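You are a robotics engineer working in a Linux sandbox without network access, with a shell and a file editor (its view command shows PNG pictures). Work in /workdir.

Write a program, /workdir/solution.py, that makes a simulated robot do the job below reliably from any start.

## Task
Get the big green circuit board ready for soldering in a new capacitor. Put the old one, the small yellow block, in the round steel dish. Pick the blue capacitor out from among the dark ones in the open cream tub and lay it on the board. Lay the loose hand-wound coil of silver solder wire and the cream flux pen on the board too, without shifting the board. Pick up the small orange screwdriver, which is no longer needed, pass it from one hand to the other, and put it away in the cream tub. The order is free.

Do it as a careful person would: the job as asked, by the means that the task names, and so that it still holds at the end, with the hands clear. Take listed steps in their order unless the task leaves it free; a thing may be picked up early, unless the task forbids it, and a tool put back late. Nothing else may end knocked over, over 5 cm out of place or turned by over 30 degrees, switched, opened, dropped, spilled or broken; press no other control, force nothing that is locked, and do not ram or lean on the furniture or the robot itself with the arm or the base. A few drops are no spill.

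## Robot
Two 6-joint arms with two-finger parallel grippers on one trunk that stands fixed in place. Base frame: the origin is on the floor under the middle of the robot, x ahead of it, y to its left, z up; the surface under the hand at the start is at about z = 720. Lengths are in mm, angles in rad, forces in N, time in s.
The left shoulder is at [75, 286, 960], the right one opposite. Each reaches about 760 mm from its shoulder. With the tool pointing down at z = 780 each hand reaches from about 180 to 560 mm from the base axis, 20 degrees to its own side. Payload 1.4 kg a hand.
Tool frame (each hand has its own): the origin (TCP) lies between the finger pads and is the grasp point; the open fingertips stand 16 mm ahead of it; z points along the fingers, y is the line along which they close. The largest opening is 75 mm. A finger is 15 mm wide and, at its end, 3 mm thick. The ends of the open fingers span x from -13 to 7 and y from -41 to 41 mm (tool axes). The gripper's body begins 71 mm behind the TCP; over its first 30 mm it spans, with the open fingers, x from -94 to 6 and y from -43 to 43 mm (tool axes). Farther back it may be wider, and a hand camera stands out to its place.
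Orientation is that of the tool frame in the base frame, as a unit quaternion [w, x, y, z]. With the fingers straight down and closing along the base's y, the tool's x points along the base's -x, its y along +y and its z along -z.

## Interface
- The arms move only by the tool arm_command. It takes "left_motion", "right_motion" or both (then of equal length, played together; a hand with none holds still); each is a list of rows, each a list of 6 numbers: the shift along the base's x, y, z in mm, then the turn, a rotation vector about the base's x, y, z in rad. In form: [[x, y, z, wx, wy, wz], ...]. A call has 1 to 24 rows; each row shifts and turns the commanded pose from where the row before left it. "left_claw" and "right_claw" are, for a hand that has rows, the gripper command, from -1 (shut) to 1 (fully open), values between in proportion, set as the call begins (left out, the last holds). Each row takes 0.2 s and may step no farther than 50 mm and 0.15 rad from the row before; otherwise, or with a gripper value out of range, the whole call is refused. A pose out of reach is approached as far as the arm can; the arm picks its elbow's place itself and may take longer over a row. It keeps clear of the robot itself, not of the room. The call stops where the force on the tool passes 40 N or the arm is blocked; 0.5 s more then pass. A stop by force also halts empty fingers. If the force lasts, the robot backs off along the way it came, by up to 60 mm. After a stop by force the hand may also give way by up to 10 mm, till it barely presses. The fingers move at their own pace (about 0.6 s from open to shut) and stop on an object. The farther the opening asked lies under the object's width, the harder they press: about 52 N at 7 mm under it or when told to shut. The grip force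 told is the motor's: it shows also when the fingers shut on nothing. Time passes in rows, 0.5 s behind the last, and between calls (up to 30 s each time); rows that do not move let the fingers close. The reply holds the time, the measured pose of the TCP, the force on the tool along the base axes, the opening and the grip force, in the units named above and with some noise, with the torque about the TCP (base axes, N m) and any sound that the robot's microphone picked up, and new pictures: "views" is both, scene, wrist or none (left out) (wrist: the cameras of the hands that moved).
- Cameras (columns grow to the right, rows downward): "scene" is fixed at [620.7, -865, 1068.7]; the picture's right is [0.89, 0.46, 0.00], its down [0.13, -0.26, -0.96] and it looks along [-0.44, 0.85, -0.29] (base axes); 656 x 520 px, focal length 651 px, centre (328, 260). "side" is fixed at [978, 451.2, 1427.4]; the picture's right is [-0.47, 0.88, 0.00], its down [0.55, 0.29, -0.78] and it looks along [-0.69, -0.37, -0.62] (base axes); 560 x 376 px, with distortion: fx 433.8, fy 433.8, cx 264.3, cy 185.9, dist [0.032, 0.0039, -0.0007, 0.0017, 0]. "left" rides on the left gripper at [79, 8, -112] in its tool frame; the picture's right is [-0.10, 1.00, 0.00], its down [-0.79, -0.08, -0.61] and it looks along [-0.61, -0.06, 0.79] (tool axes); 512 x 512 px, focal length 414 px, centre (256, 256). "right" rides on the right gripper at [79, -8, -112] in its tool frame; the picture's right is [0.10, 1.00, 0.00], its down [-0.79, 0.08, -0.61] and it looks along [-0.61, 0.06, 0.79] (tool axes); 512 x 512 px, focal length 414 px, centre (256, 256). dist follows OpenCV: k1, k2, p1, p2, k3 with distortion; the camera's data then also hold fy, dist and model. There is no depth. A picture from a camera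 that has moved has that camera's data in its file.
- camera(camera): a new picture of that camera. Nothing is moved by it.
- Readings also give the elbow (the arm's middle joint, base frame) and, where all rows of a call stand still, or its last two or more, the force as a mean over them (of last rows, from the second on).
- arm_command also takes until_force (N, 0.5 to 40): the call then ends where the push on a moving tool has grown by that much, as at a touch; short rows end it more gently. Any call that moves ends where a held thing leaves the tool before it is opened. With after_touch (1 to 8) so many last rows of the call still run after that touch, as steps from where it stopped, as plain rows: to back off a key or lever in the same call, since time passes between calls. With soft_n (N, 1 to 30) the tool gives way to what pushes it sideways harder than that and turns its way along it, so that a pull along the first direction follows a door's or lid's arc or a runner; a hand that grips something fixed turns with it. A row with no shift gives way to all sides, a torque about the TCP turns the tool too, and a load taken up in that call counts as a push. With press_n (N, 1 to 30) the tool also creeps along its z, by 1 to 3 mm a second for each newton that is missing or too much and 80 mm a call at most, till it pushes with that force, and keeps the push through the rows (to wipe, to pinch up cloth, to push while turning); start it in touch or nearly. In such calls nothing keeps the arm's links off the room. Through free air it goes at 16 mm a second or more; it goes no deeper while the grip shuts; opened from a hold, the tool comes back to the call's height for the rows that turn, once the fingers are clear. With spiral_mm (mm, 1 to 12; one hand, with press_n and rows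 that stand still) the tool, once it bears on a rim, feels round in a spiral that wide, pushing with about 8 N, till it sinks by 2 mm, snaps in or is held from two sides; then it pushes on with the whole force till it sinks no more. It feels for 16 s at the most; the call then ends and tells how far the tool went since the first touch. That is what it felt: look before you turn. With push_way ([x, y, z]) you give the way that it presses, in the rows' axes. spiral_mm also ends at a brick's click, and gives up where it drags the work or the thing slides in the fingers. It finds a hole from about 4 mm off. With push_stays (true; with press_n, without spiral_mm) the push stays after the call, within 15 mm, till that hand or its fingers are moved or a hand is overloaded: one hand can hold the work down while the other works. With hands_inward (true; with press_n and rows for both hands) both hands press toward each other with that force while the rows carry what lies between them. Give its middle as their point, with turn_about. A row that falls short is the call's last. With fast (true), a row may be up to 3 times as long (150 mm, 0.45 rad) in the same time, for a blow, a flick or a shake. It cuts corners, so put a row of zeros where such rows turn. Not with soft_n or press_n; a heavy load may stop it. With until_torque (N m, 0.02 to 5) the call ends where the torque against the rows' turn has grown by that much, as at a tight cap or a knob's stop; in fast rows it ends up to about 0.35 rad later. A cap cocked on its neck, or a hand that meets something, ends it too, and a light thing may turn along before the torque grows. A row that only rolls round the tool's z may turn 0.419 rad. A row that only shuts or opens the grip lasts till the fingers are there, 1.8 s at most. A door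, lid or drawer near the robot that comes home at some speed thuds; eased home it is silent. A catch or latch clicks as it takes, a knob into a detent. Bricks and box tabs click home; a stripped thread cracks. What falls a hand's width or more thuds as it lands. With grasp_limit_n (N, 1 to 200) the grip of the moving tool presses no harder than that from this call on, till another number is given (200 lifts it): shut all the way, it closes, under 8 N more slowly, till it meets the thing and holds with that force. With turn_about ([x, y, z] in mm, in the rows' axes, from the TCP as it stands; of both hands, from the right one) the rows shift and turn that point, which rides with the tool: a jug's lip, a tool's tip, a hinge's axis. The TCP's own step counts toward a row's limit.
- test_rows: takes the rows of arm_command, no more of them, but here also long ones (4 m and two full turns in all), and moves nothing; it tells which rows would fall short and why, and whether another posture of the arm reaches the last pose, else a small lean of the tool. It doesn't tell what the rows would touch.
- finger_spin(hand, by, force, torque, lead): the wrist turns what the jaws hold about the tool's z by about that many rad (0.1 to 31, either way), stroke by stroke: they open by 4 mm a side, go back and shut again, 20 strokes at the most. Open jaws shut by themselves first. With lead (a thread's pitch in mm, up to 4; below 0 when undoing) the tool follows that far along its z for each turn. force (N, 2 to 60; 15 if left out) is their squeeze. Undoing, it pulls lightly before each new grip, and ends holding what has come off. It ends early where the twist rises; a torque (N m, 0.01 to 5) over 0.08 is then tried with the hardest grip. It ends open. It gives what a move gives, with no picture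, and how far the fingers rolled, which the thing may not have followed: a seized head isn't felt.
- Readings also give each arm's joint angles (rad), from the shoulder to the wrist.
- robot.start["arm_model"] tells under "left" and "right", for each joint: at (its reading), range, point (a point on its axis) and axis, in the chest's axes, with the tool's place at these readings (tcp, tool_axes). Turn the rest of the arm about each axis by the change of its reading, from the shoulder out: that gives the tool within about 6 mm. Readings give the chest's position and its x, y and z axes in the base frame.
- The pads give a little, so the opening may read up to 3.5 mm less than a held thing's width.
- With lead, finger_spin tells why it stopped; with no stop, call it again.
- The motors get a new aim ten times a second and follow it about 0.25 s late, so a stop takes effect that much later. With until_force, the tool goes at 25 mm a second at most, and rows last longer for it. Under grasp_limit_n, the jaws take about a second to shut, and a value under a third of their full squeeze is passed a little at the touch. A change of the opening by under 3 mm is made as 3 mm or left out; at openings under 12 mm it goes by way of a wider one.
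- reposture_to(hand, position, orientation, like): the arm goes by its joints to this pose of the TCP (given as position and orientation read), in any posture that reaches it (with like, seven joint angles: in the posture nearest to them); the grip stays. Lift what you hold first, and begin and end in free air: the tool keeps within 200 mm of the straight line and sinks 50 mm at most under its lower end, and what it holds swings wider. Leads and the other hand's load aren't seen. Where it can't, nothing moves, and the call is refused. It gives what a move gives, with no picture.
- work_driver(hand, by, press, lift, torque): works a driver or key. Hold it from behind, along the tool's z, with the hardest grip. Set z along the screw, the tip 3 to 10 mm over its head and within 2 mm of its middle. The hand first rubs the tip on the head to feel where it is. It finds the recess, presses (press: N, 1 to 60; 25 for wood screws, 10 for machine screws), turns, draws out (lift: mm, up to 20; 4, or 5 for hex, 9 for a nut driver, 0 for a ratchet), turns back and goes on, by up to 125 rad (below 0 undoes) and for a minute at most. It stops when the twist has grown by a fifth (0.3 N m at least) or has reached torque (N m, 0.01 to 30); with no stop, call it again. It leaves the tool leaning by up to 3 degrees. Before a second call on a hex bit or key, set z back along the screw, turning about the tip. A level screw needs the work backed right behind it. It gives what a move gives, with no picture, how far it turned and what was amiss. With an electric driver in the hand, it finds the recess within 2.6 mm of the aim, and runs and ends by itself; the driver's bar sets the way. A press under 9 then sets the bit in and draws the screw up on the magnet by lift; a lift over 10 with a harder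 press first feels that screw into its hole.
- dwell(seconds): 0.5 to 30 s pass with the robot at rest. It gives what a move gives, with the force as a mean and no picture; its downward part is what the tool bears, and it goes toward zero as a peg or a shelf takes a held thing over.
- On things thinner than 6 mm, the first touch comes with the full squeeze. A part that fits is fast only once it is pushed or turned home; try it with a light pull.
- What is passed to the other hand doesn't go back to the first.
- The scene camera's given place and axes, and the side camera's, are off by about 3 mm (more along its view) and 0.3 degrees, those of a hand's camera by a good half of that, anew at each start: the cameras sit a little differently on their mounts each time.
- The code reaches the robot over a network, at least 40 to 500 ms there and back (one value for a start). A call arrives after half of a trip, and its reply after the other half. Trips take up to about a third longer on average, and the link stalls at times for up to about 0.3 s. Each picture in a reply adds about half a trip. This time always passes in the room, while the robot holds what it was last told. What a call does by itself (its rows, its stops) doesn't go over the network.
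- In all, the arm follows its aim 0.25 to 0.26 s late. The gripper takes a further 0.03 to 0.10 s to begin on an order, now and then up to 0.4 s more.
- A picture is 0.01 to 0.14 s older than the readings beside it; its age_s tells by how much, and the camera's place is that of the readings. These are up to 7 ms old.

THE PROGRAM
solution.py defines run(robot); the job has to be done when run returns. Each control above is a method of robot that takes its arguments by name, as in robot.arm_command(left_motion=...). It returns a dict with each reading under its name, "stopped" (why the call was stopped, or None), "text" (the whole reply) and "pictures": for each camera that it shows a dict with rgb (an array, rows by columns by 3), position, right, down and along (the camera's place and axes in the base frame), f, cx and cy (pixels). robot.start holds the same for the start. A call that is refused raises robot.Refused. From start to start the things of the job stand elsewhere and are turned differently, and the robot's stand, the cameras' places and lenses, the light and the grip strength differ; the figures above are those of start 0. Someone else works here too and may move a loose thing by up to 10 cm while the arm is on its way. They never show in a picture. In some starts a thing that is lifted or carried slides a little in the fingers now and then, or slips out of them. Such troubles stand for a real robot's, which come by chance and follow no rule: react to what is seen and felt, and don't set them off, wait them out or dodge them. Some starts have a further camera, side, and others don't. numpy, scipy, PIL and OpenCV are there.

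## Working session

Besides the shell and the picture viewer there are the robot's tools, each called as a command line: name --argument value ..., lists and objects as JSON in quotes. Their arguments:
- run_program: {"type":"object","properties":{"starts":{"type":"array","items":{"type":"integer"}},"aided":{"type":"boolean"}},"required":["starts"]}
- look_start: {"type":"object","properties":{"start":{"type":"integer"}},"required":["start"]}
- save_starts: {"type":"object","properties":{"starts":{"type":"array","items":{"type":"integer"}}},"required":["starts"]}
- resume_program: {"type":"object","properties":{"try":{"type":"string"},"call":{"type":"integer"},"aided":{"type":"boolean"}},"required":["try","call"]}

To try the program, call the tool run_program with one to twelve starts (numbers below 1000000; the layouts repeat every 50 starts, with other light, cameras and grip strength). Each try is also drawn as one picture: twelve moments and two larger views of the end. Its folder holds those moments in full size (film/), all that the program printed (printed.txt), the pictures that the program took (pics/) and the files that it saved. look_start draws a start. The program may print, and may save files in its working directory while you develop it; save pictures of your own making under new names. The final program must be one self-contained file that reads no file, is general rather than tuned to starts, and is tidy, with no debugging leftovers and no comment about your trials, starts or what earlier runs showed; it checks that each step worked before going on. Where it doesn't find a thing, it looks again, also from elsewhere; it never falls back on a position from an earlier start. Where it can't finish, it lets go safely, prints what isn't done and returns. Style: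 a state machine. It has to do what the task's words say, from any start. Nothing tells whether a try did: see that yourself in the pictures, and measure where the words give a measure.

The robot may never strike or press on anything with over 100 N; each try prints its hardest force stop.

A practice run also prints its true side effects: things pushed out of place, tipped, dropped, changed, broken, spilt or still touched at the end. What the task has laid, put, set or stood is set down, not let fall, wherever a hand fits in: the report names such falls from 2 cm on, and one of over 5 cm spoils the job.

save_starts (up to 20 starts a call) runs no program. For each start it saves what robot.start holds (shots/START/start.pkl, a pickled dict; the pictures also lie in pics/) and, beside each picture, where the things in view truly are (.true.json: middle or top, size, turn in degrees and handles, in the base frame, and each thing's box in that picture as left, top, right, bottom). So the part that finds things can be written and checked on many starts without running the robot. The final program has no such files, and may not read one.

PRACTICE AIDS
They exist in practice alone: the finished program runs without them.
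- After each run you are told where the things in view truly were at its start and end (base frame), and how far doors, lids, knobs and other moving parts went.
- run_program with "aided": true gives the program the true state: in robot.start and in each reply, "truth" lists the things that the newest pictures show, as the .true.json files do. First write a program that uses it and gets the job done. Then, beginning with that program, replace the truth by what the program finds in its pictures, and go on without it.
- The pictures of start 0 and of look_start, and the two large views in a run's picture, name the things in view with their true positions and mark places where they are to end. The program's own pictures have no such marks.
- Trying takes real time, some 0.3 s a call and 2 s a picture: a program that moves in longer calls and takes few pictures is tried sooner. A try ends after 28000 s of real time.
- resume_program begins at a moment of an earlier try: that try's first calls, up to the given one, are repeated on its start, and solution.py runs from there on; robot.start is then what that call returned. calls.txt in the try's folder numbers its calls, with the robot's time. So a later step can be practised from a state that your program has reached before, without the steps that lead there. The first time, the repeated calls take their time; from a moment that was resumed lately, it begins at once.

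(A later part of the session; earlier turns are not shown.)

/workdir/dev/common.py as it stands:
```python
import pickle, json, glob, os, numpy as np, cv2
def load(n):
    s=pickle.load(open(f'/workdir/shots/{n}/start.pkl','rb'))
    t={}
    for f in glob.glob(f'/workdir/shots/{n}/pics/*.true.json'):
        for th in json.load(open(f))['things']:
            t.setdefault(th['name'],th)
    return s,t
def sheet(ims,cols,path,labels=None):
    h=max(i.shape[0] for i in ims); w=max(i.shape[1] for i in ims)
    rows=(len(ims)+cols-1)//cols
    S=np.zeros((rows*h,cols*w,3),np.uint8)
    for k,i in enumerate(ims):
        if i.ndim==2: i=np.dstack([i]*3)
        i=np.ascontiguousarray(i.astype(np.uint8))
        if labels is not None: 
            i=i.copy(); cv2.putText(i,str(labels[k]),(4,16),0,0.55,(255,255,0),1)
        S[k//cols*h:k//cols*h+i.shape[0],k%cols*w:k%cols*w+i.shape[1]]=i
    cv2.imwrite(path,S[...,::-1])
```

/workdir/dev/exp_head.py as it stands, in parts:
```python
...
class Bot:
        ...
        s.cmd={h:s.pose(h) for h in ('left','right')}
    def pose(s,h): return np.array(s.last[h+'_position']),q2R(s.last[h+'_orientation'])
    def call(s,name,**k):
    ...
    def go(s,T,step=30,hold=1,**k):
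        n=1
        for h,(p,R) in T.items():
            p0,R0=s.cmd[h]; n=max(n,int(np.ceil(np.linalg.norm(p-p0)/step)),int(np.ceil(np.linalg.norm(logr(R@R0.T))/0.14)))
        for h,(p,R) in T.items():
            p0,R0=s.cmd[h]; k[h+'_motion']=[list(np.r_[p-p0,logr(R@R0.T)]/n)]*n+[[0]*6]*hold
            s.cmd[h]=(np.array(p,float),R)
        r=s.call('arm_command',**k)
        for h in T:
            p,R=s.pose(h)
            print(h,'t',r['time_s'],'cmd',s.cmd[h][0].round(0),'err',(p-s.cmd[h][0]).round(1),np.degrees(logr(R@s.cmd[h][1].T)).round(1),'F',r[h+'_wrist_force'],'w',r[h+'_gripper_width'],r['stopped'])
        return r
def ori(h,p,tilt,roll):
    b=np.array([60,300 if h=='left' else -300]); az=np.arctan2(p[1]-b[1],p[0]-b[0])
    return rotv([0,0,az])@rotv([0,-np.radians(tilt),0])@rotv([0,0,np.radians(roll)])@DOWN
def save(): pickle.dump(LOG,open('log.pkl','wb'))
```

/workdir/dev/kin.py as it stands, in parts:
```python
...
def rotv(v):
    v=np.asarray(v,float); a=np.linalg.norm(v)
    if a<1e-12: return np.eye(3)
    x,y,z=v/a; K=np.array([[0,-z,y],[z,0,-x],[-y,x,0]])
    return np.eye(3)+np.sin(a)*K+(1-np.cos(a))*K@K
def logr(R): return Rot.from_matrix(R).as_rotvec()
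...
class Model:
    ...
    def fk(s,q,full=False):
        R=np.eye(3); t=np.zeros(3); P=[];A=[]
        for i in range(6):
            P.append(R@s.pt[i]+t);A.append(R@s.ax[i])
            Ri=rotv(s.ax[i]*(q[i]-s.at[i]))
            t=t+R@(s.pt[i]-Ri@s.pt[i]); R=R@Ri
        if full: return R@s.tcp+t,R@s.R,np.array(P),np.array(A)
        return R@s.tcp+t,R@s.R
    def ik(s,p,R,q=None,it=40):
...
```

View /workdir/dev/a.png

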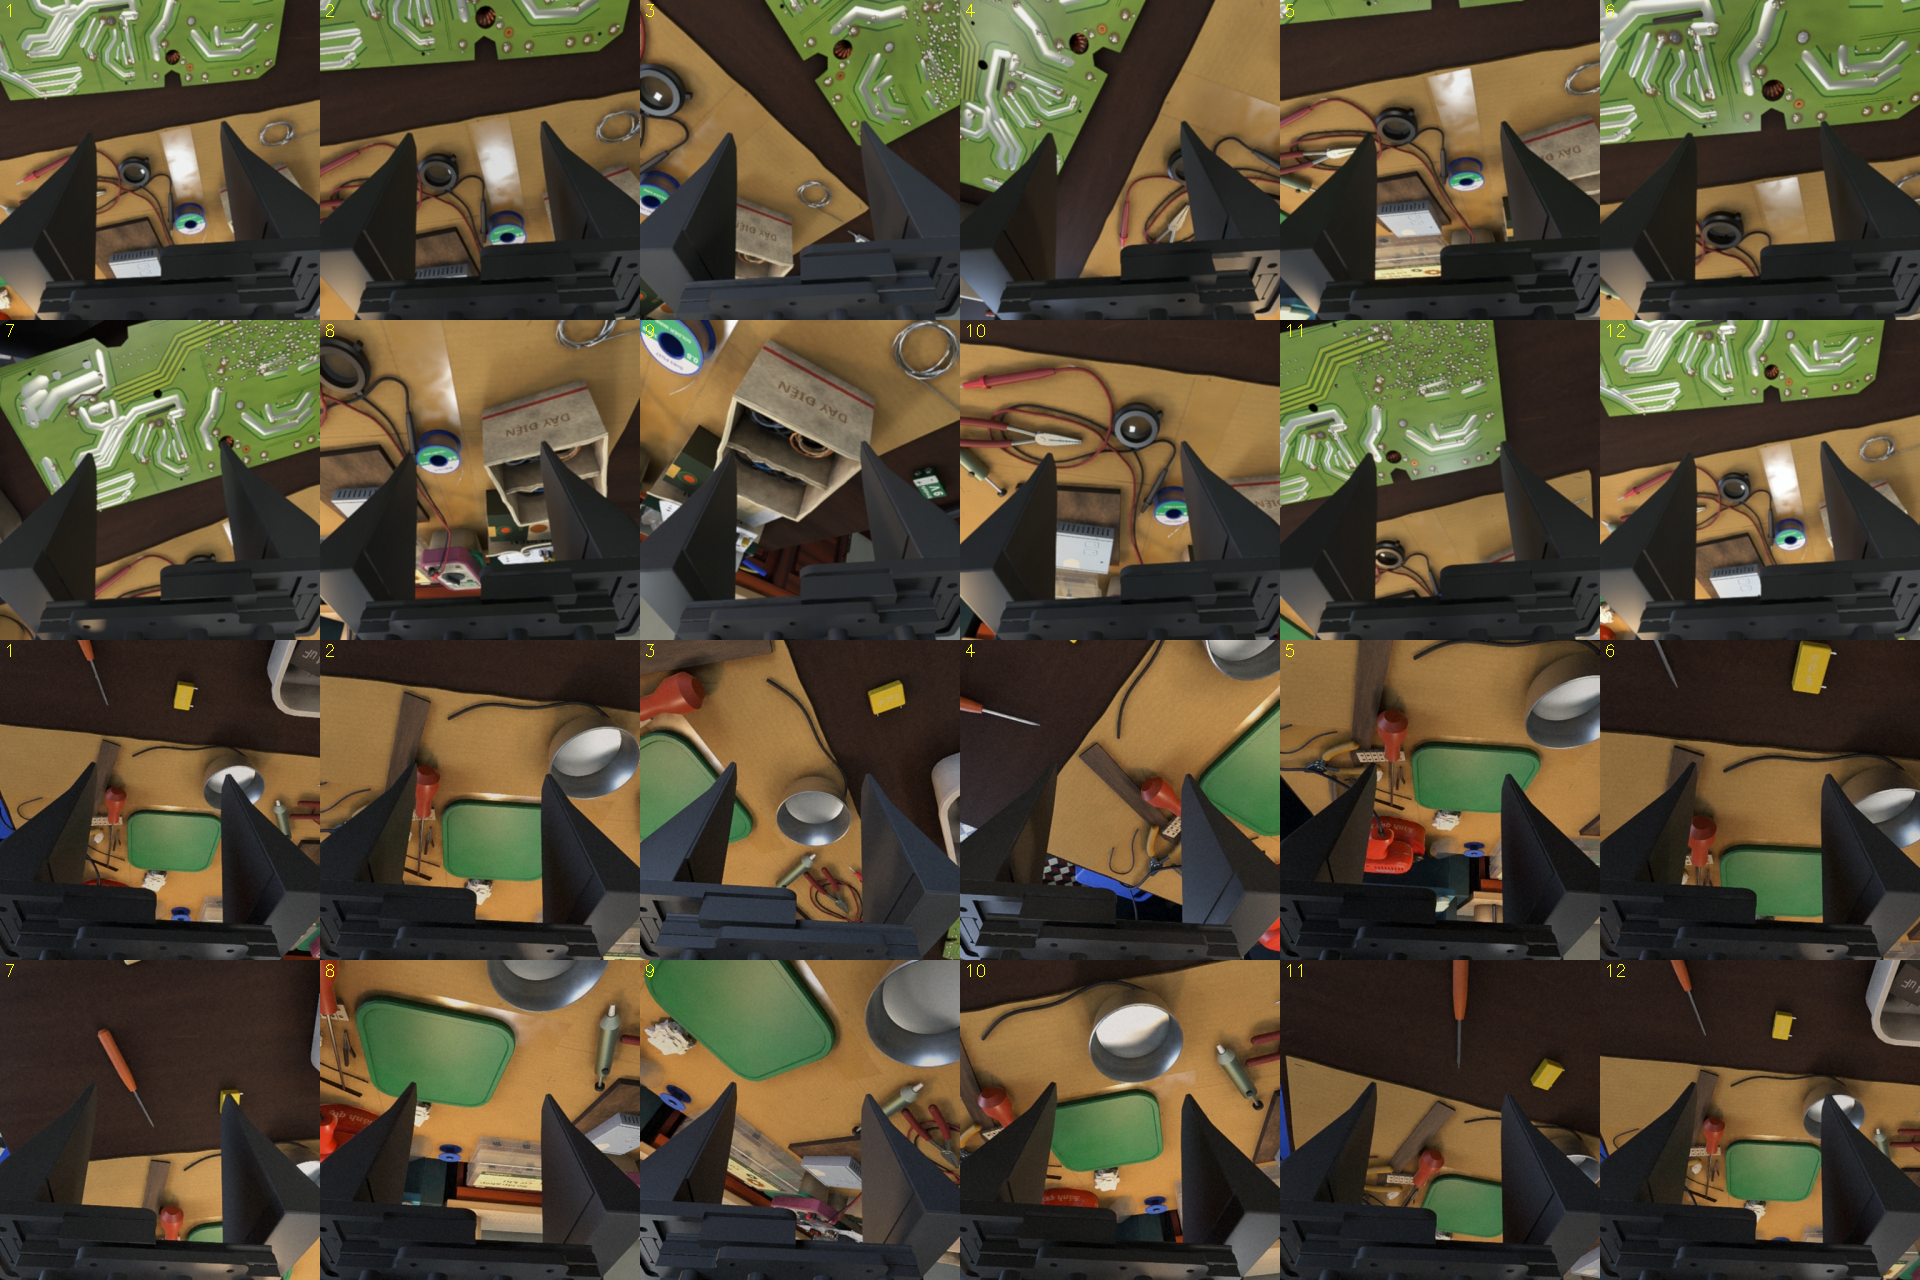

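```bash
cd /workdir; ls runs/003_start0/pics | head; cd dev; python3 -c "
from common import *
L=pickle.load(open('../runs/003_start0/log.pkl','rb'))
r=L[3][2]
print([list(p) for p in r['pictures'].values()]); print([(t['name'],t.get('box')) for t in r['truth']])
r=L[13][2]
print([(t['name'],t.get('box')) for t in r['truth']])
S={}
for n,k,r in L:
    for t in r.get('truth',[]): S[t['name']]=t
for k,t in S.items():
    if 'microf' not in k: print(k,t['centre'],t.get('size'),t.get('yaw'),t.get('foot_top_z'))
"
```

```text
000_left.json
000_left.png
000_right.json
000_right.png
000_scene.json
000_scene.png
000_side.json
000_side.png
001_left.json
001_left.png
[['position', 'right', 'down', 'along', 'f', 'cx', 'cy', 'age_s', 'rgb'], ['position', 'right', 'down', 'along', 'f', 'cx', 'cy', 'age_s', 'rgb'], ['position', 'right', 'down', 'along', 'f', 'cx', 'cy', 'age_s', 'rgb']]
[('yellow film capacitor', None), ('steel dish', None), ('blue film capacitor', None), ('green circuit board', None), ('hand coil of solder', None), ('flux pen', None), ('orange screwdriver', None), ('open parts tub', None), ('black wire offcut', None), ('red screwdriver', None), ('ring magnifier', None), ('rusty flat file', None), ('brown four microfarad capacitor', None), ('grey wire coil', None), ('terminal strip', None), ('brown five microfarad capacitor', None)]
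[('yellow film capacitor', None), ('steel dish', None), ('blue film capacitor', None), ('green circuit board', None), ('hand coil of solder', None), ('flux pen', None), ('orange screwdriver', None), ('open parts tub', None), ('brown four microfarad capacitor', None), ('black one microfarad capacitor', None), ('brown five microfarad capacitor', None), ('black wire offcut', None), ('black two microfarad capacitor', None), ('ring magnifier', None), ('black point-three microfarad capacitor', None), ('red screwdriver', None)]
yellow film capacitor [381.0, -271.0, 727.0] [30.0, 20.0, 14.0] -3.0 [720.0, 734.0]
steel dish [497.0, -177.0, 745.0] [90.0, 88.0, 40.0] 11.0 [724.0, 766.0]
blue film capacitor [305.0, -71.0, 752.0] [44.0, 36.0, 18.0] -138.0 [743.0, 761.0]
green circuit board [289.0, 226.0, 731.0] [180.0, 350.0, 32.0] 172.0 [698.0, 763.0]
hand coil of solder [489.0, 421.0, 728.0] [101.0, 44.0, 8.0] 95.0 [724.0, 732.0]
flux pen [205.0, -319.0, 728.0] [115.0, 20.0, 21.0] 99.0 [715.0, 741.0]
orange screwdriver [342.0, -389.0, 726.0] [131.0, 12.0, 13.0] 18.0 [720.0, 733.0]
open parts tub [275.0, -102.0, 755.0] [176.0, 177.0, 70.0] -178.0 [720.0, 789.0]
black wire offcut [473.0, -214.0, 726.0] None None None
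ring magnifier [516.0, 172.0, 732.0] [55.0, 60.0, 16.0] -90.0 [724.0, 740.0]
red screwdriver [663.0, -368.0, 736.0] [250.0, 32.0, 34.0] -6.0 [713.0, 759.0]
rusty flat file [565.0, -394.0, 726.0] [218.0, 28.0, 4.0] 164.0 [724.0, 728.0]
grey wire coil [602.0, 338.0, 775.0] [37.0, 32.0, 8.0] -63.0 [771.0, 779.0]
terminal strip [627.0, -381.0, 730.0] [65.0, 22.0, 6.0] -85.0 [724.0, 736.0]
copper wire coil [596.0, 386.0, 775.0] [44.0, 37.0, 8.0] -72.0 [771.0, 779.0]
red test probe [480.0, 24.0, 731.0] [120.0, 13.0, 14.0] -74.0 [723.0, 738.0]
grey cable hank [598.0, 364.0, 749.0] [100.0, 51.0, 44.0] -73.0 [727.0, 771.0]
two-part wire box [635.0, 377.0, 765.0] [113.0, 146.0, 82.0] -73.0 [724.0, 806.0]
solder wire spool [660.0, 248.0, 738.0] [56.0, 110.0, 28.0] -80.0 [724.0, 752.0]
blue wire coil [662.0, 373.0, 775.0] [34.0, 29.0, 8.0] -73.0 [771.0, 779.0]
black cable hank [669.0, 387.0, 749.0] [102.0, 51.0, 44.0] -73.0 [727.0, 771.0]
red test lead [613.0, 132.0, 740.0] None None None
long-nose pliers handle [540.0, 21.0, 732.0] None None None
black test lead [616.0, 148.0, 737.0] None None None
```

```bash
cd /workdir/dev; cat > vis.py <<'E'
import numpy as np, cv2
from kin import *
class Cam:
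    def __init__(s,p):
        s.rgb=p['rgb']; s.c=np.array(p['position'],float)
        s.R=Rot.from_matrix(np.array([p['right'],p['down'],p['along']]).T).as_matrix()
        s.f=np.array([p['f'],p.get('fy',p['f'])]); s.pp=np.array([p['cx'],p['cy']])-0.5
        s.dist=np.array(p['dist']) if p.get('dist') is not None else None
    def proj(s,X):
        Y=(np.asarray(X,float)-s.c)@s.R; z=np.maximum(Y[...,2:],1e-3); u=Y[...,:2]/z
        if s.dist is not None:
            k1,k2,p1,p2,k3=s.dist; u=np.clip(u,-2,2); x,y=u[...,0],u[...,1]; r=x*x+y*y; g=1+r*(k1+r*(k2+r*k3))
            u=np.stack([x*g+2*p1*x*y+p2*(r+2*x*x),y*g+p1*(r+2*y*y)+2*p2*x*y],-1)
        return u*s.f+s.pp
    def norm(s,uv):
        uv=np.asarray(uv,float)
        if s.dist is not None:
            K=np.array([[s.f[0],0,s.pp[0]],[0,s.f[1],s.pp[1]],[0,0,1]])
            u=cv2.undistortPoints(uv.reshape(-1,1,2),K,s.dist).reshape(uv.shape)
        else: u=(uv-s.pp)/s.f
        return np.concatenate([u,np.ones(u.shape[:-1]+(1,))],-1)
    def ray(s,uv): return s.norm(uv)@s.R.T
    def hit(s,uv,z):
        d=s.ray(uv); return s.c+d*((z-s.c[2])/d[...,2:])
    def ortho(s,x0,x1,y0,y1,z,res,img=None):
        X,Y=np.meshgrid(np.arange(x0,x1,res),np.arange(y0,y1,res),indexing='ij')
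        uv=s.proj(np.stack([X,Y,np.full_like(X,z)],-1)).astype(np.float32)
        return cv2.remap(s.rgb if img is None else img,uv[...,0],uv[...,1],cv2.INTER_LINEAR)
E
cat > mask.py <<'E'
from common import *
ims=[]
for h in ('left','right'):
    A=np.array([load(n)[0]['pictures'][h]['rgb'] for n in range(36)]).astype(np.float32)
    ch=np.percentile(A[...,0]-A[...,2],80,axis=0)
    m=cv2.medianBlur((ch<12).astype(np.uint8),5)
    np.save(f'mask_{h}.npy',m); ims+=[np.clip(A.mean(0)*2,0,255),m*255]
sheet(ims,4,'a.png')
E
python3 mask.py
```

```text
(no output)
```

View /workdir/dev/a.png

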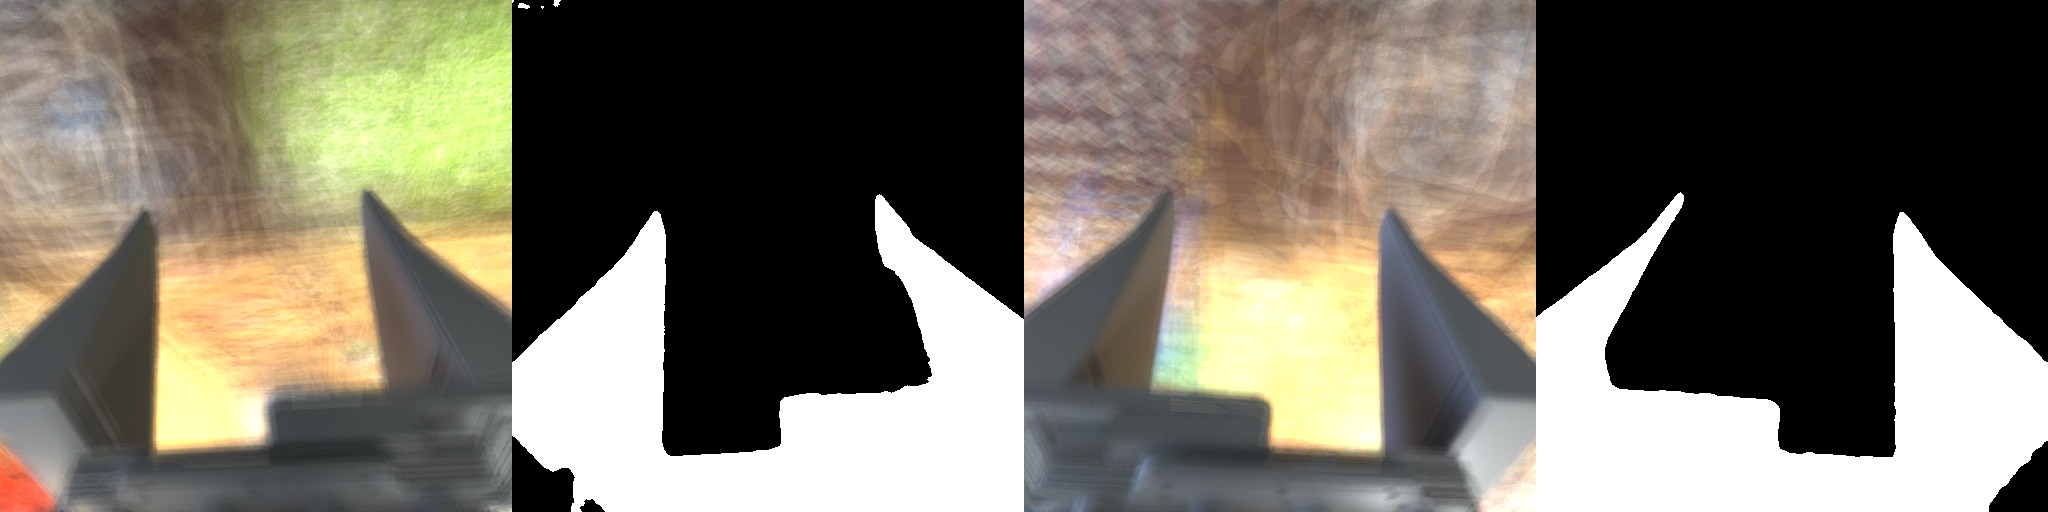

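```bash
cd /workdir/dev; cat > ba.py <<'E'
from common import *; from vis import *
import sys, scipy.sparse as sp
from scipy.sparse.linalg import spsolve
np.set_printoptions(precision=1,suppress=True,linewidth=170)
def gmask(h):
    m=np.zeros((512,512),np.uint8)
    cv2.fillPoly(m,[np.array([(0,355),(115,255),(143,207),(157,228),(155,453),(266,446),(268,397),(385,390),(363,225),(363,190),(375,192),(405,235),(512,310),(512,512),(0,512)])],255)
    m=cv2.dilate(m,np.ones((17,17),np.uint8))
    return 255-(m if h=='left' else m[:,::-1])
sift=cv2.SIFT_create(contrastThreshold=0.02)
def feats(cam,name,res=0.8):
    x0,x1,y0,y1=150,900,-650,650
    g=cv2.cvtColor(cam.rgb,cv2.COLOR_RGB2GRAY); g=(255*(g/255.)**0.7).astype(np.uint8)
    m=gmask(name) if name in('left','right') else np.full(g.shape,255,np.uint8)
    o=cam.ortho(x0,x1,y0,y1,728,res,g); mo=cv2.erode(cam.ortho(x0,x1,y0,y1,728,res,np.ascontiguousarray(m)),np.ones((9,9),np.uint8))
    k,d=sift.detectAndCompute(o,(mo>250).astype(np.uint8))
    if not k: return None
    W=np.array([[x0+p.pt[1]*res,y0+p.pt[0]*res,728] for p in k])
    d=np.sqrt(d/d.sum(1,keepdims=True))
    return W,cam.norm(cam.proj(W))[:,:2],d,np.array([p.angle for p in k])
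def match(a,b):
    D=2-2*a[2]@b[2].T
    far=np.linalg.norm(a[0][:,None]-b[0][None],axis=2)>70
    da=np.abs((a[3][:,None]-b[3][None]+180)%360-180)>30
    D[far|da]=4
    j=D.argmin(1); i=np.arange(len(j)); s=np.partition(D,1,axis=1)
    ok=(s[:,0]<0.6*s[:,1])&(s[:,0]<0.3)&(D.argmin(0)[j]==i)
    i,j=i[ok],j[ok]
    if len(i)<10: return []
    H,inl=cv2.findHomography(a[0][i,:2],b[0][j,:2],cv2.RANSAC,8)
    if H is None or inl.sum()<8: return []
    return list(zip(i[inl[:,0]>0],j[inl[:,0]>0]))
def solve(path):
    L=pickle.load(open(path,'rb'))
    V=[]
    for k,(n,a,r) in enumerate(L):
        for c,p in r.get('pictures',{}).items():
            if c in('left','right') or k==0: V.append((c,k,Cam(p),r))
    F=[feats(v[2],v[0]) for v in V]
    V=[v for v,f in zip(V,F) if f is not None and len(f[0])>2]; F=[f for f in F if f is not None and len(f[0])>2]
    par={}
    def find(x):
        while par.setdefault(x,x)!=x: x=par[x]
        return x
    for a in range(len(V)):
        for b in range(a):
            for i,j in match(F[a],F[b]): par[find((a,i))]=find((b,j))
    T={}
    for x in list(par): T.setdefault(find(x),[]).append(x)
    T=[t for t in T.values() if len({a for a,i in t})==len(t)]
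    ci=np.array([a for t in T for a,i in t]); pi=np.array([k for k,t in enumerate(T) for _ in t]); uv=np.array([F[a][1][i] for t in T for a,i in t])
    X=np.array([np.mean([F[a][0][i] for a,i in t],0) for t in T])
    C=np.array([v[2].c for v in V]); R=np.array([v[2].R for v in V]); C0=C.copy(); R0=R.copy(); f=np.array([v[2].f[0] for v in V])
    fixed=np.array([v[0] in('scene','side') for v in V])
    wp=np.where(fixed,1/2.,1/30.); wr=np.where(fixed,1/0.003,1/0.15)
    nc=len(V); n=len(ci)
    for it in range(40):
        d=X[pi]-C[ci]; Y=np.einsum('nji,nj->ni',R[ci],d); u=Y[:,:2]/Y[:,2:]; e=(u-uv)*f[ci,None]
        sc=max(0.8,30*0.7**it); w=1/np.sqrt(1+(e**2).sum(1)/sc**2)/max(0.7,sc/4)
        Jy=np.zeros((n,2,3)); Jy[:,0,0]=Jy[:,1,1]=1; Jy[:,:,2]=-u; Jy*=(f[ci]/Y[:,2]*w)[:,None,None]
        Jx=np.einsum('nij,nkj->nik',Jy,R[ci]); Jr=np.cross(Jx,d[:,None,:])
        vals=np.concatenate([-Jx,Jr,Jx],2); cols=np.concatenate([ci[:,None]*6+np.arange(6),6*nc+pi[:,None]*3+np.arange(3)],1)
        A=sp.csr_matrix((vals.ravel(),(np.repeat(np.arange(2*n),9),np.repeat(cols[:,None],2,1).ravel())),shape=(2*n,6*nc+3*len(X)))
        W=np.r_[np.c_[wp,wp,wp,wr,wr,wr].ravel(),np.tile([1e-3,1e-3,1/150],len(X))]**2
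        r0=np.r_[np.c_[C-C0,[logr(a@b.T) for a,b in zip(R,R0)]].ravel(),((X-[0,0,735])*[0,0,1]).ravel()]
        dx=spsolve((A.T@A+sp.diags(W)).tocsc(),-(A.T@(e*w[:,None]).ravel()+W*r0))
        dc=dx[:6*nc].reshape(-1,6); C+=dc[:,:3]; R=np.array([rotv(a)@b for a,b in zip(dc[:,3:],R)]); X+=dx[6*nc:].reshape(-1,3)
    en=np.linalg.norm(e,axis=1); print('med',np.median(en),len(X))
    out=[]
    for a in sorted(range(nc),key=lambda a:V[a][0]):
        h,k,cam,r=V[a]; dR=R[a]@R0[a].T; cnt=((ci==a)&(en<1.5)).sum()
        if fixed[a]: print(h,cnt,C[a]-C0[a],np.degrees(logr(dR))); continue
        p=np.array(r[h+'_position']); pt=C[a]+dR@(p-C0[a]); M=Model(L[0][2],h); q=np.array(r[h+'_joint angles'])[J]
        p0,Rr=M.fk(q); q2,_=M.ik(p0+pt-p,dR@Rr,q)
        print(h,k,cnt,'dtcp',pt-p,'drot',np.degrees(logr(dR)),'dq',np.degrees(q2-q),'q',np.degrees(q).round(0))
        out.append((h,k,cnt,q,q2-q,C[a],R[a]))
    return out,X
if __name__=='__main__':
    o=solve(sys.argv[1]+'/log.pkl'); pickle.dump(o,open('ba_'+os.path.basename(sys.argv[1])+'.pkl','wb'))
E
time python3 ba.py ../runs/003_start0
```

```text
med 0.26176157788523613 1894
left 0 274 dtcp [ 1.9 14.  -0.4] drot [2.3 2.2 2.5] dq [-2.1  0.8 -0.6  2.9  0.2  0.4] q [43. 15. 87. 77. 89. 43.]
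left 1 562 dtcp [-1.5  5.9  2. ] drot [-0.1  2.9  2.5] dq [-1.6  2.1 -2.5  3.3 -0.6  0.9] q [10. 15. 95. 71. 90.  1.]
left 2 236 dtcp [-1.8  5.4  2.4] drot [-0.2  3.   2.4] dq [-1.3  2.1 -3.1  4.  -0.7  1. ] q [ 9. 28. 92. 60. 90.  0.]
left 3 187 dtcp [-2.   1.   0.9] drot [-0.6  3.   2.3] dq [-0.7  1.9 -2.6  3.6 -0.8  1.6] q [ 3. 25. 97. 58. 90. 54.]
left 4 198 dtcp [-0.1 10.6 -0.1] drot [-0.   2.9  2.8] dq [-2.1  2.4 -3.2  3.7 -0.7  0.6] q [ 14.  25.  98.  58.  90. -54.]
left 5 139 dtcp [-4.7  4.5 -4.5] drot [-0.8  3.3  2.2] dq [-1.2  1.9 -1.6  2.9 -0.9  1.2] q [  9.  12. 115.  34.  90.  -0.]
left 6 260 dtcp [-1.   6.4  2.3] drot [-0.2  2.9  2.7] dq [-1.7  1.8 -2.7  3.7 -0.6  0.9] q [ 10.  24. 114.  42.  90.  -0.]
left 7 368 dtcp [2.5 9.7 4.7] drot [1.3 2.4 2.8] dq [-2.2  1.9 -2.6  3.4  0.2  0.7] q [ 22.  24. 100.  72.  90.   0.]
left 8 142 dtcp [-4.1  2.4 -3.1] drot [-1.5  3.5  2.1] dq [-0.9  2.4 -3.5  4.6 -1.   1.7] q [ 0. 30. 88. 41. 91. -1.]
left 9 94 dtcp [-2.8 -2.  -6.1] drot [-2.6  3.2  1.6] dq [-0.4  2.5 -3.3  4.3 -1.4  1.9] q [-9. 35. 87. 32. 89. 36.]
left 10 131 dtcp [-2.2  8.3 -0.2] drot [0.3 3.5 2.6] dq [-1.3  2.1 -3.2  4.6 -0.5  1.4] q [18. 33. 83. 53. 89. 28.]
left 11 263 dtcp [-1.4  0.7  0.3] drot [-1.4  2.8  2.5] dq [-1.1  2.6 -2.6  2.9 -1.1  1.3] q [ -7.   8. 120.  52.  90. -25.]
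left 12 576 dtcp [-1.2  6.8  1.6] drot [-0.3  2.8  2.6] dq [-1.8  2.  -2.4  3.1 -0.7  0.7] q [10. 14. 95. 70. 90. -0.]
right 0 123 dtcp [-0.4  2.4  6. ] drot [ 0.3 -4.1  0.2] dq [ 0.8 -3.7  2.2 -2.5  0.7  0.6] q [13.  8. 95. 76. 90. 13.]
right 1 213 dtcp [-0.2 -1.8  5.8] drot [-0.4 -4.   0.5] dq [-0.1 -3.8  2.8 -2.9  0.4 -0.5] q [ 0. 13. 96. 71. 90.  0.]
right 2 103 dtcp [-0.4 -0.1  7.3] drot [-0.4 -3.3  0.4] dq [ 0.2 -3.8  4.1 -3.6  0.4 -0.2] q [ 0. 38. 76. 66. 90.  0.]
right 3 77 dtcp [ 3.1 -2.3  6.7] drot [-0.3 -3.9  0.1] dq [-0.1 -3.4  3.6 -4.1  0.6 -0.2] q [  5.  35.  83.  63.  90. -54.]
right 4 68 dtcp [-0.9  2.1  1.7] drot [-1.3 -4.2  0.8] dq [ 0.7 -4.3  6.  -5.9  1.  -0.1] q [-5. 35. 82. 63. 90. 54.]
right 5 163 dtcp [-1.3 -2.1  7.3] drot [-0.7 -4.  -0.1] dq [ 0.  -3.9  4.4 -4.4  0.7 -0.2] q [ -0.  21. 103.  36.  90.   0.]
right 6 43 dtcp [-1.  -3.   3.2] drot [-0.2 -4.1  0.2] dq [-0.3 -4.1  5.4 -5.4  0.1 -0.6] q [-0. 36. 94. 50. 90.  0.]
right 7 37 dtcp [ 0.9 -4.5  3.1] drot [-1.3 -3.5  0.7] dq [-0.3 -3.3  2.3 -2.7  0.8 -0.9] q [-12.  21. 103.  71.  90.   0.]
right 8 101 dtcp [-0.1  2.7  8.6] drot [-0.1 -3.6 -0.3] dq [ 0.6 -3.5  4.3 -4.3  1.   0.6] q [10. 36. 79. 45. 89.  0.]
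right 9 107 dtcp [ 0.5  0.7 11.2] drot [ 0.2 -3.4 -0.2] dq [ 0.3 -3.2  3.7 -3.9  0.7  0.2] q [ 13.  36.  85.  33.  91. -36.]
right 10 105 dtcp [-0.9  6.2  7.3] drot [-0.3 -3.6  0.2] dq [ 1.3 -3.5  3.8 -3.7  1.2  0.9] q [12. 31. 88. 51. 90. 27.]
right 11 72 dtcp [ 0.  -5.7  4.2] drot [-1.4 -3.5  0.5] dq [-0.7 -3.4  3.2 -3.5  0.4 -1.2] q [-15.  20. 105.  55.  89. -26.]
right 12 207 dtcp [-0.3 -2.7  5.1] drot [-0.5 -4.   0.2] dq [-0.2 -3.9  3.  -3.1  0.5 -0.4] q [-0. 14. 97. 70. 89. -0.]
scene 43 [-0.1  0.3 -1.6] [-0.2  0.   0.1]
side 98 [ 0.3 -0.4  0.7] [-0.1 -0.1  0. ]
real	1m0.445s
user	1m7.392s
sys	0m0.710s
```

```bash
cd /workdir/dev; cat > exp2.py <<'E'
def run(robot):
    b=Bot(robot)
    rng=np.random.default_rng(1)
    def sample(h,k):
        while True:
            if h=='left':
                tgt=np.array([rng.uniform(330,520),rng.uniform(150,380),730])
            else:
                tgt=np.array([rng.uniform(540,640),rng.uniform(-400,50),730])
            p=np.array([rng.uniform(250,560),(1 if h=='left' else -1)*rng.uniform(110,450),rng.uniform(850,980)])
            R=ori(h,p,rng.uniform(-15,40),rng.uniform(-100,100))
            if k%3==2: R=R@rotv([rng.uniform(-.7,.7),0,0])
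            c=p+R@[79,0,-112]; d=R@[-0.36,0,0.93]; v=tgt-c
            if d@v/np.linalg.norm(v)<0.985 or c[0]<170: continue
            if np.linalg.norm(logr(R@b.cmd[h][1].T))>2: continue
            q,e=b.M[h].ik(p,R)
            if e<1e-3 and np.all(q>b.M[h].rng[:,0]+0.1) and np.all(q<b.M[h].rng[:,1]-0.1): return p,R
    try:
        for k in range(24):
            b.go({h:sample(h,k) for h in ('left','right')},views='wrist')
    finally: save()
E
cat kin.py exp_head.py exp2.py | sed "s/^            print(h,'t'/            if r['stopped']: print(h,'t'/" > ../solution.py
python3 -c "
from common import *; from kin import *
import collections
np.set_printoptions(precision=1,suppress=True,linewidth=170)
D=collections.defaultdict(list)
for n in range(36):
    s,t=load(n); T=t['open parts tub']; R=rotv([0,0,np.radians(T['yaw'])])
    for k,v in t.items():
        if 'microf' in k or 'blue film' in k:
            D[k,tuple(v['size'])].append(np.r_[(R.T@(np.array(v['centre'])-T['centre']))[:2],v['foot_top_z'][1],(v['yaw']-T['yaw']+180)%360-180])
for k,v in D.items():
    v=np.array(v); print(k,v.min(0),v.max(0))
"
```

```text
('blue film capacitor', (44.0, 36.0, 18.0)) [-31.9 -30.9 761.   40. ] [-30.7 -29.6 761.   41. ]
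('brown four microfarad capacitor', (42.0, 28.0, 20.0)) [-36.8  49.  765.   72. ] [-35.7  50.4 765.   73. ]
('black one microfarad capacitor', (34.0, 22.0, 18.0)) [ 12.8  48.8 761.   82. ] [ 14.3  50.  761.   83. ]
('brown five microfarad capacitor', (44.0, 30.0, 22.0)) [-28.1  46.6 745.   80. ] [-26.7  48.1 745.   81. ]
('black two microfarad capacitor', (38.0, 26.0, 20.0)) [ 16.3  52.1 743.   85. ] [ 18.   53.2 743.   86. ]
('black point-three microfarad capacitor', (40.0, 24.0, 18.0)) [-31.4  -0.1 741.    2. ] [-30.3   1.2 741.    3. ]
('black eight microfarad capacitor', (50.0, 36.0, 20.0)) [-26.  -41.4 743.    0. ] [-24.5 -40.1 743.    1. ]
('black one-point-five microfarad capacitor', (40.0, 26.0, 14.0)) [ 38.  -19.9 737.   90. ] [ 39.1 -18.4 737.   91. ]
```

run_program --starts '[3,6]'

```text
start 3: the program ran to its end; ended at 70 s after 24 calls; force stops 0; side effects: none; picture: runs/004_start3/film.png
truly, at the start (base frame, mm): yellow film capacitor middle [449.0, -399.0, 727.0], turned -74.0 degrees; steel dish middle [559.0, -238.0, 744.0], turned -10.0 degrees; blue film capacitor middle [342.0, -65.0, 752.0], turned -60.0 degrees; green circuit board middle [328.0, 234.0, 731.0], turned -163.0 degrees; hand coil of solder middle [531.0, 326.0, 728.0], turned -86.0 degrees; flux pen middle [297.0, -429.0, 728.0], turned -62.0 degrees; orange screwdriver middle [400.0, -281.0, 726.0], turned 45.0 degrees; open parts tub middle [366.0, -101.0, 755.0], turned -101.0 degrees; black one-point-five microfarad capacitor middle [340.0, -135.0, 730.0], turned -10.0 degrees; black one microfarad capacitor middle [412.0, -124.0, 752.0], turned -18.0 degrees; black eight microfarad capacitor middle [331.0, -69.0, 733.0], turned -100.0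 degrees; black two microfarad capacitor middle [414.0, -128.0, 733.0], turned -15.0 degrees; brown four microfarad capacitor middle [422.0, -75.0, 755.0], turned -28.0 degrees; black point-three microfarad capacitor middle [372.0, -71.0, 732.0], turned -98.0 degrees; brown five microfarad capacitor middle [418.0, -83.0, 734.0], turned -20.0 degrees; black wire offcut middle [523.0, -264.0, 726.0]
truly, at the end (base frame, mm): yellow film capacitor middle [449.0, -399.0, 727.0], turned -74.0 degrees; steel dish middle [559.0, -238.0, 744.0], turned -10.0 degrees; blue film capacitor middle [342.0, -65.0, 752.0], turned -60.0 degrees; green circuit board middle [328.0, 234.0, 731.0], turned -163.0 degrees; hand coil of solder middle [531.0, 326.0, 728.0], turned -86.0 degrees; flux pen middle [297.0, -429.0, 728.0], turned -62.0 degrees; orange screwdriver middle [400.0, -281.0, 726.0], turned 45.0 degrees; open parts tub middle [366.0, -101.0, 755.0], turned -101.0 degrees; black wire offcut middle [523.0, -264.0, 726.0]; black one microfarad capacitor middle [412.0, -124.0, 752.0], turned -18.0 degrees; brown four microfarad capacitor middle [422.0, -75.0, 755.0], turned -28.0 degrees; ring magnifier middle [566.0, 122.0, 732.0], turned -90.0 degrees; brown five microfarad capacitor middle [418.0, -83.0, 734.0], turned -20.0 degrees; black one-point-five microfarad capacitor middle [340.0, -135.0, 730.0], turned -10.0 degrees; copper wire coil middle [646.0, 336.0, 775.0], turned -72.0 degrees; red screwdriver middle [713.0, -418.0, 736.0], turned -6.0 degrees
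truly, parts that move: solder pump button slides from 0 (shut) to 3 (open) mm: -0 at the start, -0 to -0 on the way, -0 at the end; crocodile clip jaw turns from 0 (shut) to 24 (open) degrees: -0 at the start, -0 to -0 on the way, -0 at the end; wire strippers handle turns from 0 (shut) to 32 (open) degrees: -0 at the start, -0 to -0 on the way, -0 at the end; long-nose pliers handle turns from 0 (shut) to 32 (open) degrees: -0 at the start, -0 to -0 on the way, -0 at the end

start 6: the program ran to its end; ended at 75 s after 24 calls; force stops 0; side effects: none; picture: runs/004_start6/film.png
truly, at the start (base frame, mm): yellow film capacitor middle [440.0, -164.0, 727.0], turned 40.0 degrees; steel dish middle [548.0, -192.0, 744.0], turned 46.0 degrees; blue film capacitor middle [388.0, 54.0, 752.0], turned -116.0 degrees; green circuit board middle [323.0, 342.0, 731.0], turned -6.0 degrees; hand coil of solder middle [537.0, 352.0, 728.0], turned -59.0 degrees; flux pen middle [346.0, -276.0, 728.0], turned -98.0 degrees; orange screwdriver middle [392.0, -417.0, 726.0], turned -117.0 degrees; open parts tub middle [371.0, 14.0, 755.0], turned -157.0 degrees; black eight microfarad capacitor middle [378.0, 61.0, 733.0], turned -156.0 degrees; black one-point-five microfarad capacitor middle [328.0, 17.0, 730.0], turned -66.0 degrees; black point-three microfarad capacitor middle [400.0, 25.0, 732.0], turned -154.0 degrees; black one microfarad capacitor middle [378.0, -37.0, 752.0], turned -74.0 degrees; brown four microfarad capacitor middle [424.0, -18.0, 755.0], turned -84.0 degrees; brown five microfarad capacitor middle [415.0, -19.0, 734.0], turned -76.0 degrees; black two microfarad capacitor middle [376.0, -41.0, 733.0], turned -71.0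 degrees; red test probe middle [530.0, 74.0, 731.0], turned -74.0 degrees
truly, at the end (base frame, mm): yellow film capacitor middle [440.0, -164.0, 727.0], turned 40.0 degrees; steel dish middle [548.0, -192.0, 744.0], turned 46.0 degrees; blue film capacitor middle [388.0, 54.0, 752.0], turned -116.0 degrees; green circuit board middle [323.0, 342.0, 731.0], turned -6.0 degrees; hand coil of solder middle [537.0, 352.0, 728.0], turned -59.0 degrees; flux pen middle [346.0, -276.0, 728.0], turned -98.0 degrees; orange screwdriver middle [392.0, -417.0, 726.0], turned -117.0 degrees; open parts tub middle [371.0, 14.0, 755.0], turned -157.0 degrees; black wire offcut middle [523.0, -164.0, 726.0]; red screwdriver middle [713.0, -318.0, 736.0], turned -6.0 degrees; ring magnifier middle [566.0, 222.0, 732.0], turned -90.0 degrees; rusty flat file middle [615.0, -344.0, 726.0], turned 164.0 degrees; red test probe middle [530.0, 74.0, 731.0], turned -74.0 degrees; terminal strip middle [677.0, -330.0, 730.0], turned -85.0 degrees; black eight microfarad capacitor middle [378.0, 61.0, 733.0], turned -156.0 degrees; red test lead middle [663.0, 182.0, 740.0]
truly, parts that move: wire strippers handle turns from 0 (shut) to 32 (open) degrees: -0 at the start, -0 to -0 on the way, -0 at the end; solder pump button slides from 0 (shut) to 3 (open) mm: -0 at the start, -0 to -0 on the way, -0 at the end; long-nose pliers handle turns from 0 (shut) to 32 (open) degrees: -0 at the start, -0 to -0 on the way, -0 at the end; crocodile clip jaw turns from 0 (shut) to 24 (open) degrees: -0 at the start, -0 to -0 on the way, -0 at the end
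```

```bash
cd /workdir/dev; export OMP_NUM_THREADS=1 OPENBLAS_NUM_THREADS=1; python3 - <<'E'
import re
s=open('ba.py').read()
s=s.replace("sift=cv2.SIFT_create(contrastThreshold=0.02)","sift=cv2.SIFT_create(1000,contrastThreshold=0.02)")
s=s.replace("        dx=spsolve((A.T@A+sp.diags(W)).tocsc(),-(A.T@(e*w[:,None]).ravel()+W*r0))\n","""        H=(A.T@A+sp.diags(W)).tocsr(); g=-(A.T@(e*w[:,None]).ravel()+W*r0); m=6*nc
        B=np.zeros((len(X),3,3)); np.add.at(B,pi,np.einsum('nij,nik->njk',Jx,Jx)); B+=np.diag(W[m:m+3])
        Bi=sp.bsr_matrix((np.linalg.inv(B),np.arange(len(X)),np.arange(len(X)+1))); E=H[:m,m:]; EB=E@Bi
        d1=np.linalg.solve((H[:m,:m]-EB@E.T).toarray(),g[:m]-EB@g[m:]); dx=np.r_[d1,Bi@(g[m:]-E.T@d1)]
""")
open('ba.py','w').write(s)
E
(time python3 ba.py ../runs/004_start3 > o3.txt) & python3 ba.py ../runs/004_start6 > o6.txt; wait; cat o3.txt | cut -c1-150
```

```text
med 0.30307643112110383 4115
left 0 342 dtcp [-0.5 -7.9 -1.4] drot [-1.7 -3.1  1.4] dq [ 1.1 -2.7  3.4 -4.3  0.4  2.5] q [34. 20. 81. 80. 90. 33.]
left 1 166 dtcp [ 5.5 -0.6  3.3] drot [-0.1 -2.5  1.6] dq [ 0.1 -1.4  1.7 -2.8 -0.1  1.7] q [-5. 26. 94. 54. 89. 81.]
left 2 377 dtcp [ 2.1 -2.2  0.8] drot [-1.  -3.5  1.6] dq [ 0.  -2.9  2.6 -3.3 -0.2  1.6] q [  9.   1. 107.  66.  89.   1.]
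left 3 233 dtcp [ 0.1  1.  -0.8] drot [ 0.1 -3.   1.2] dq [-0.3 -3.7  6.2 -5.8 -0.3  1. ] q [ -9.  41.  62.  75.  67. -45.]
left 4 279 dtcp [-2.2 -1.9  4.4] drot [-2.2 -3.5  1.3] dq [ 0.2 -3.6  2.7 -2.9 -0.4  1.9] q [ 17. -14. 127.  47.  93. -81.]
left 5 248 dtcp [ 1.5 -2.1  3.7] drot [-0.7 -3.6  1.1] dq [ 0.1 -3.3  2.5 -2.8 -0.2  1.3] q [  1.  -9. 133.  37.  89.  13.]
left 6 311 dtcp [ 0.9 -2.6 -1.7] drot [-1.  -3.7  1.6] dq [ 0.1 -3.2  4.6 -5.1 -0.3  1.6] q [  9.  29.  82.  70.  92. -21.]
left 7 272 dtcp [ 2.1 -1.5 -0.8] drot [-0.2 -3.5  1.2] dq [-0.  -3.1  4.5 -4.8 -0.3  1.2] q [-3. 29. 72. 76. 90. -2.]
left 8 354 dtcp [ 3.2 -6.5 -3.7] drot [-1.4 -3.7  1.5] dq [ 0.7 -2.4  3.  -4.5  0.1  2.3] q [27. 20. 98. 74. 92. 52.]
left 9 367 dtcp [ 2.1 -5.1 -2.6] drot [-1.  -3.6  1.3] dq [ 0.5 -2.8  3.9 -4.9  0.   1.8] q [18. 28. 85. 73. 87. 21.]
left 10 263 dtcp [-1.3  0.7  2.5] drot [-0.3 -3.9  1.2] dq [-0.6 -3.2  3.8 -4.3 -0.9  1. ] q [-13.   7. 101.  51.  93. -64.]
left 11 277 dtcp [ 1.8 -0.8  5.9] drot [-1.1 -3.1  1.5] dq [-0.  -2.6  2.8 -3.5 -0.1  1.6] q [ 10.  13. 113.  35.  88.  65.]
left 12 268 dtcp [0.5 2.4 1.2] drot [ 0.2 -3.2  1.2] dq [-0.7 -2.8  3.2 -3.7 -0.5  0.6] q [-13.   9. 108.  56.  69. -52.]
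left 13 318 dtcp [-0.6 -3.4 -0.1] drot [-1.5 -3.6  1.5] dq [ 0.3 -3.5  4.8 -5.3 -0.3  1.8] q [ 16.  27.  84.  67.  90. -51.]
left 14 199 dtcp [ 4.   1.4 -3.3] drot [ 0.3 -3.5  1.2] dq [-0.4 -2.7  4.  -4.8 -0.3  0.8] q [-10.  30.  74.  82.  91.  28.]
left 15 143 dtcp [-2.   7.   2.3] drot [ 1.  -2.3  1.2] dq [-1.9 -1.6  1.5 -1.8 -0.8 -0.7] q [-40.   4. 138.  26.  53.   4.]
left 16 378 dtcp [ 2.3 -6.3 -2.2] drot [-1.5 -3.5  1.5] dq [ 0.7 -2.5  3.  -4.3 -0.   2.1] q [ 25.  18. 101.  68.  90.  47.]
left 17 292 dtcp [-1.  -4.4  1.7] drot [-1.6 -3.5  1.3] dq [ 0.5 -3.   4.  -4.7 -0.1  1.9] q [ 17.  21. 103.  47.  91. -55.]
left 18 352 dtcp [ 2.7 -3.  -1.9] drot [-0.6 -3.8  1.2] dq [ 0.3 -2.8  2.5 -3.5 -0.1  1.5] q [  8.   1. 105.  77.  90.  -2.]
left 19 279 dtcp [ 2.9 -0.4 -1.1] drot [-0.6 -4.4  1.3] dq [-0.1 -3.6  4.1 -4.9 -0.2  1.2] q [ 7. 15. 95. 81. 92. 87.]
left 20 278 dtcp [ 3.5 -1.5  1.2] drot [-1.  -3.2  1.7] dq [ 0.  -2.7  4.  -4.6 -0.1  1.7] q [15. 34. 78. 69. 90. 87.]
left 21 230 dtcp [ 1.4 -2.3  0.8] drot [-0.5 -3.5  1.3] dq [ 0.1 -2.9  3.7 -4.4 -0.1  1.4] q [  2.  21.  99.  52.  86. -12.]
left 22 348 dtcp [ 1.6 -5.1 -0.7] drot [-1.4 -3.3  1.5] dq [ 0.5 -2.7  3.5 -4.4  0.   2. ] q [23. 25. 92. 64. 90. 36.]
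left 23 256 dtcp [-2.8 -3.4  5.6] drot [-2.  -3.7  0.9] dq [ 1.  -4.   1.5 -1.3  0.2  2.1] q [ 14. -37. 136.  50.  99. -59.]
left 24 260 dtcp [ 1.1 -0.8  0.6] drot [-0.4 -3.   1.1] dq [-0.1 -3.1  4.6 -4.9 -0.1  1.2] q [ 2. 35. 76. 64. 72. -1.]
right 0 93 dtcp [ 2.7  0.3 -4.5] drot [-2.3 -3.3  4.7] dq [ 2.2 -1.9  2.6 -3.5  2.8 -2.6] q [ 10.   4. 100.  76.  90.  10.]
right 1 168 dtcp [-2.6  3.3 -1.6] drot [-4.3 -3.   2.9] dq [ 1.6 -1.4  3.  -4.2  3.2 -3.5] q [  3.  27. 109.  14.  86.  82.]
right 2 199 dtcp [-3.1  2.7 -4.1] drot [-4.5 -2.2  3.6] dq [ 1.6 -1.8  3.9 -4.7  3.  -3.5] q [ -8.  24. 104.  30.  88.  69.]
right 3 242 dtcp [ 1.   1.2 -5.7] drot [-4.  -4.3  2.8] dq [ 1.6 -1.9  3.7 -4.8  3.2 -3.1] q [ 1. 26. 93. 37. 67. 19.]
right 4 198 dtcp [ 1.5  3.8 -1.6] drot [-3.1 -4.   3.4] dq [ 2.1 -1.2  2.1 -3.4  3.5 -3. ] q [22. 16. 96. 44. 88. 36.]
right 5 224 dtcp [-2.   4.6 -1. ] drot [-4.6 -3.2  2.4] dq [ 2.2 -1.2  2.5 -4.   3.7 -3.2] q [  4.  11. 127.   4.  85.  78.]
right 6 178 dtcp [-1.7  1.5 -4.5] drot [-5.4 -2.2  2.6] dq [ 1.3 -2.   4.2 -4.8  2.9 -3.7] q [-22.  34.  93.  22.  66.  27.]
right 7 195 dtcp [3.2 9.6 3.8] drot [-3.  -3.9  3.3] dq [ 2.1 -1.   2.2 -3.5  3.5 -2.9] q [ 25.  40.  68.  49.  91. -46.]
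right 8 193 dtcp [2.  1.5 6.7] drot [-4.6 -1.5  2.6] dq [ 2.3 -2.   2.  -2.5  3.3 -2.9] q [ -9. -18. 137.  25.  97. -61.]
right 9 280 dtcp [2.7 7.7 6.6] drot [-3.6 -2.8  2.8] dq [ 2.6 -0.8  1.5 -2.8  3.7 -2.4] q [ 20.   7. 118.  27. 107. -53.]
right 10 177 dtcp [3.  7.  1.8] drot [-3.1 -3.6  3.8] dq [ 2.  -1.3  2.6 -3.8  3.2 -3.2] q [ 19.  41.  76.  42.  91. -17.]
right 11 246 dtcp [2.7 2.9 0.9] drot [-3.8 -3.2  3.6] dq [ 2.4 -1.6  2.4 -3.4  3.4 -2.8] q [  8.   5. 111.  41.  91.  -6.]
right 12 133 dtcp [2.9 6.7 1.8] drot [-2.9 -2.3  4. ] dq [ 1.8 -3.9  7.6 -6.1  2.9 -2.8] q [ 11.  49.  39.  82. 102. -52.]
right 13 244 dtcp [3.8 5.3 5.8] drot [-3.9 -3.6  2.5] dq [ 2.7 -0.9  1.5 -3.1  4.  -2.6] q [ 17.   1. 129.  17.  94. -41.]
right 14 191 dtcp [2.2 3.6 1.5] drot [-3.9 -2.6  3.8] dq [ 1.8 -2.5  4.4 -4.6  2.8 -3.4] q [  1.  24.  77.  56.  92. -36.]
right 15 188 dtcp [ 4.  10.7  3.6] drot [-2.6 -4.   3.6] dq [ 2.4 -0.7  1.6 -3.4  3.5 -2.6] q [ 28.  25.  90.  46.  93. -61.]
right 16 197 dtcp [2.6 1.9 5.9] drot [-4.6 -2.   2.6] dq [ 2.3 -1.4  2.  -3.1  3.4 -3. ] q [ -4.  -3. 139.   7.  95. -39.]
right 17 252 dtcp [4.5 5.1 3.9] drot [-3.6 -3.4  3.2] dq [ 2.4 -1.3  2.1 -3.4  3.6 -2.5] q [ 13.   4. 111.  41.  93. -50.]
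right 18 207 dtcp [-1.5  2.  -4.1] drot [-3.9 -2.8  4.2] dq [ 1.6 -2.   4.1 -4.8  3.  -3.5] q [-1. 36. 86. 43. 86. 41.]
right 19 298 dtcp [-0.3 -0.8 -2.4] drot [-3.9 -2.9  3.4] dq [ 1.6 -1.9  2.8 -3.7  3.  -3.2] q [ -0.   6. 114.  38.  87.  40.]
right 20 226 dtcp [3.  3.4 1. ] drot [-3.4 -4.5  2.2] dq [ 2.7 -1.   1.5 -3.2  4.1 -2.7] q [ 22.  -8. 130.  20.  87.  23.]
right 21 217 dtcp [ 0.5 -0.5 -1.5] drot [-5.2 -3.3  1.9] dq [ 2.1 -2.3  2.4 -3.1  3.5 -3.1] q [-11. -15. 132.  23.  67.  13.]
right 22 129 dtcp [1.1 2.5 1.3] drot [-3.9 -4.   2.2] dq [ 2.2 -1.1  1.9 -3.4  3.9 -3. ] q [ 16.  11. 126.   7.  87.  32.]
right 23 180 dtcp [-2.   3.6 -4.2] drot [-2.7 -3.6  4.5] dq [ 1.9 -2.7  5.  -5.   3.  -3.3] q [16. 34. 64. 72. 90. 55.]
right 24 144 dtcp [3.8 6.3 2. ] drot [-2.6 -2.3  4.3] dq [ 1.8 -1.5  3.1 -4.   2.6 -3.2] q [ 15.  37.  80.  53. 106. -33.]
scene 58 [1.8 0.  1.6] [ 0.2 -0.   0. ]
side 72 [-1.  -0.2 -1.8] [-0.2  0.2 -0.1]
real	1m5.071s
user	1m3.979s
sys	0m0.652s
```

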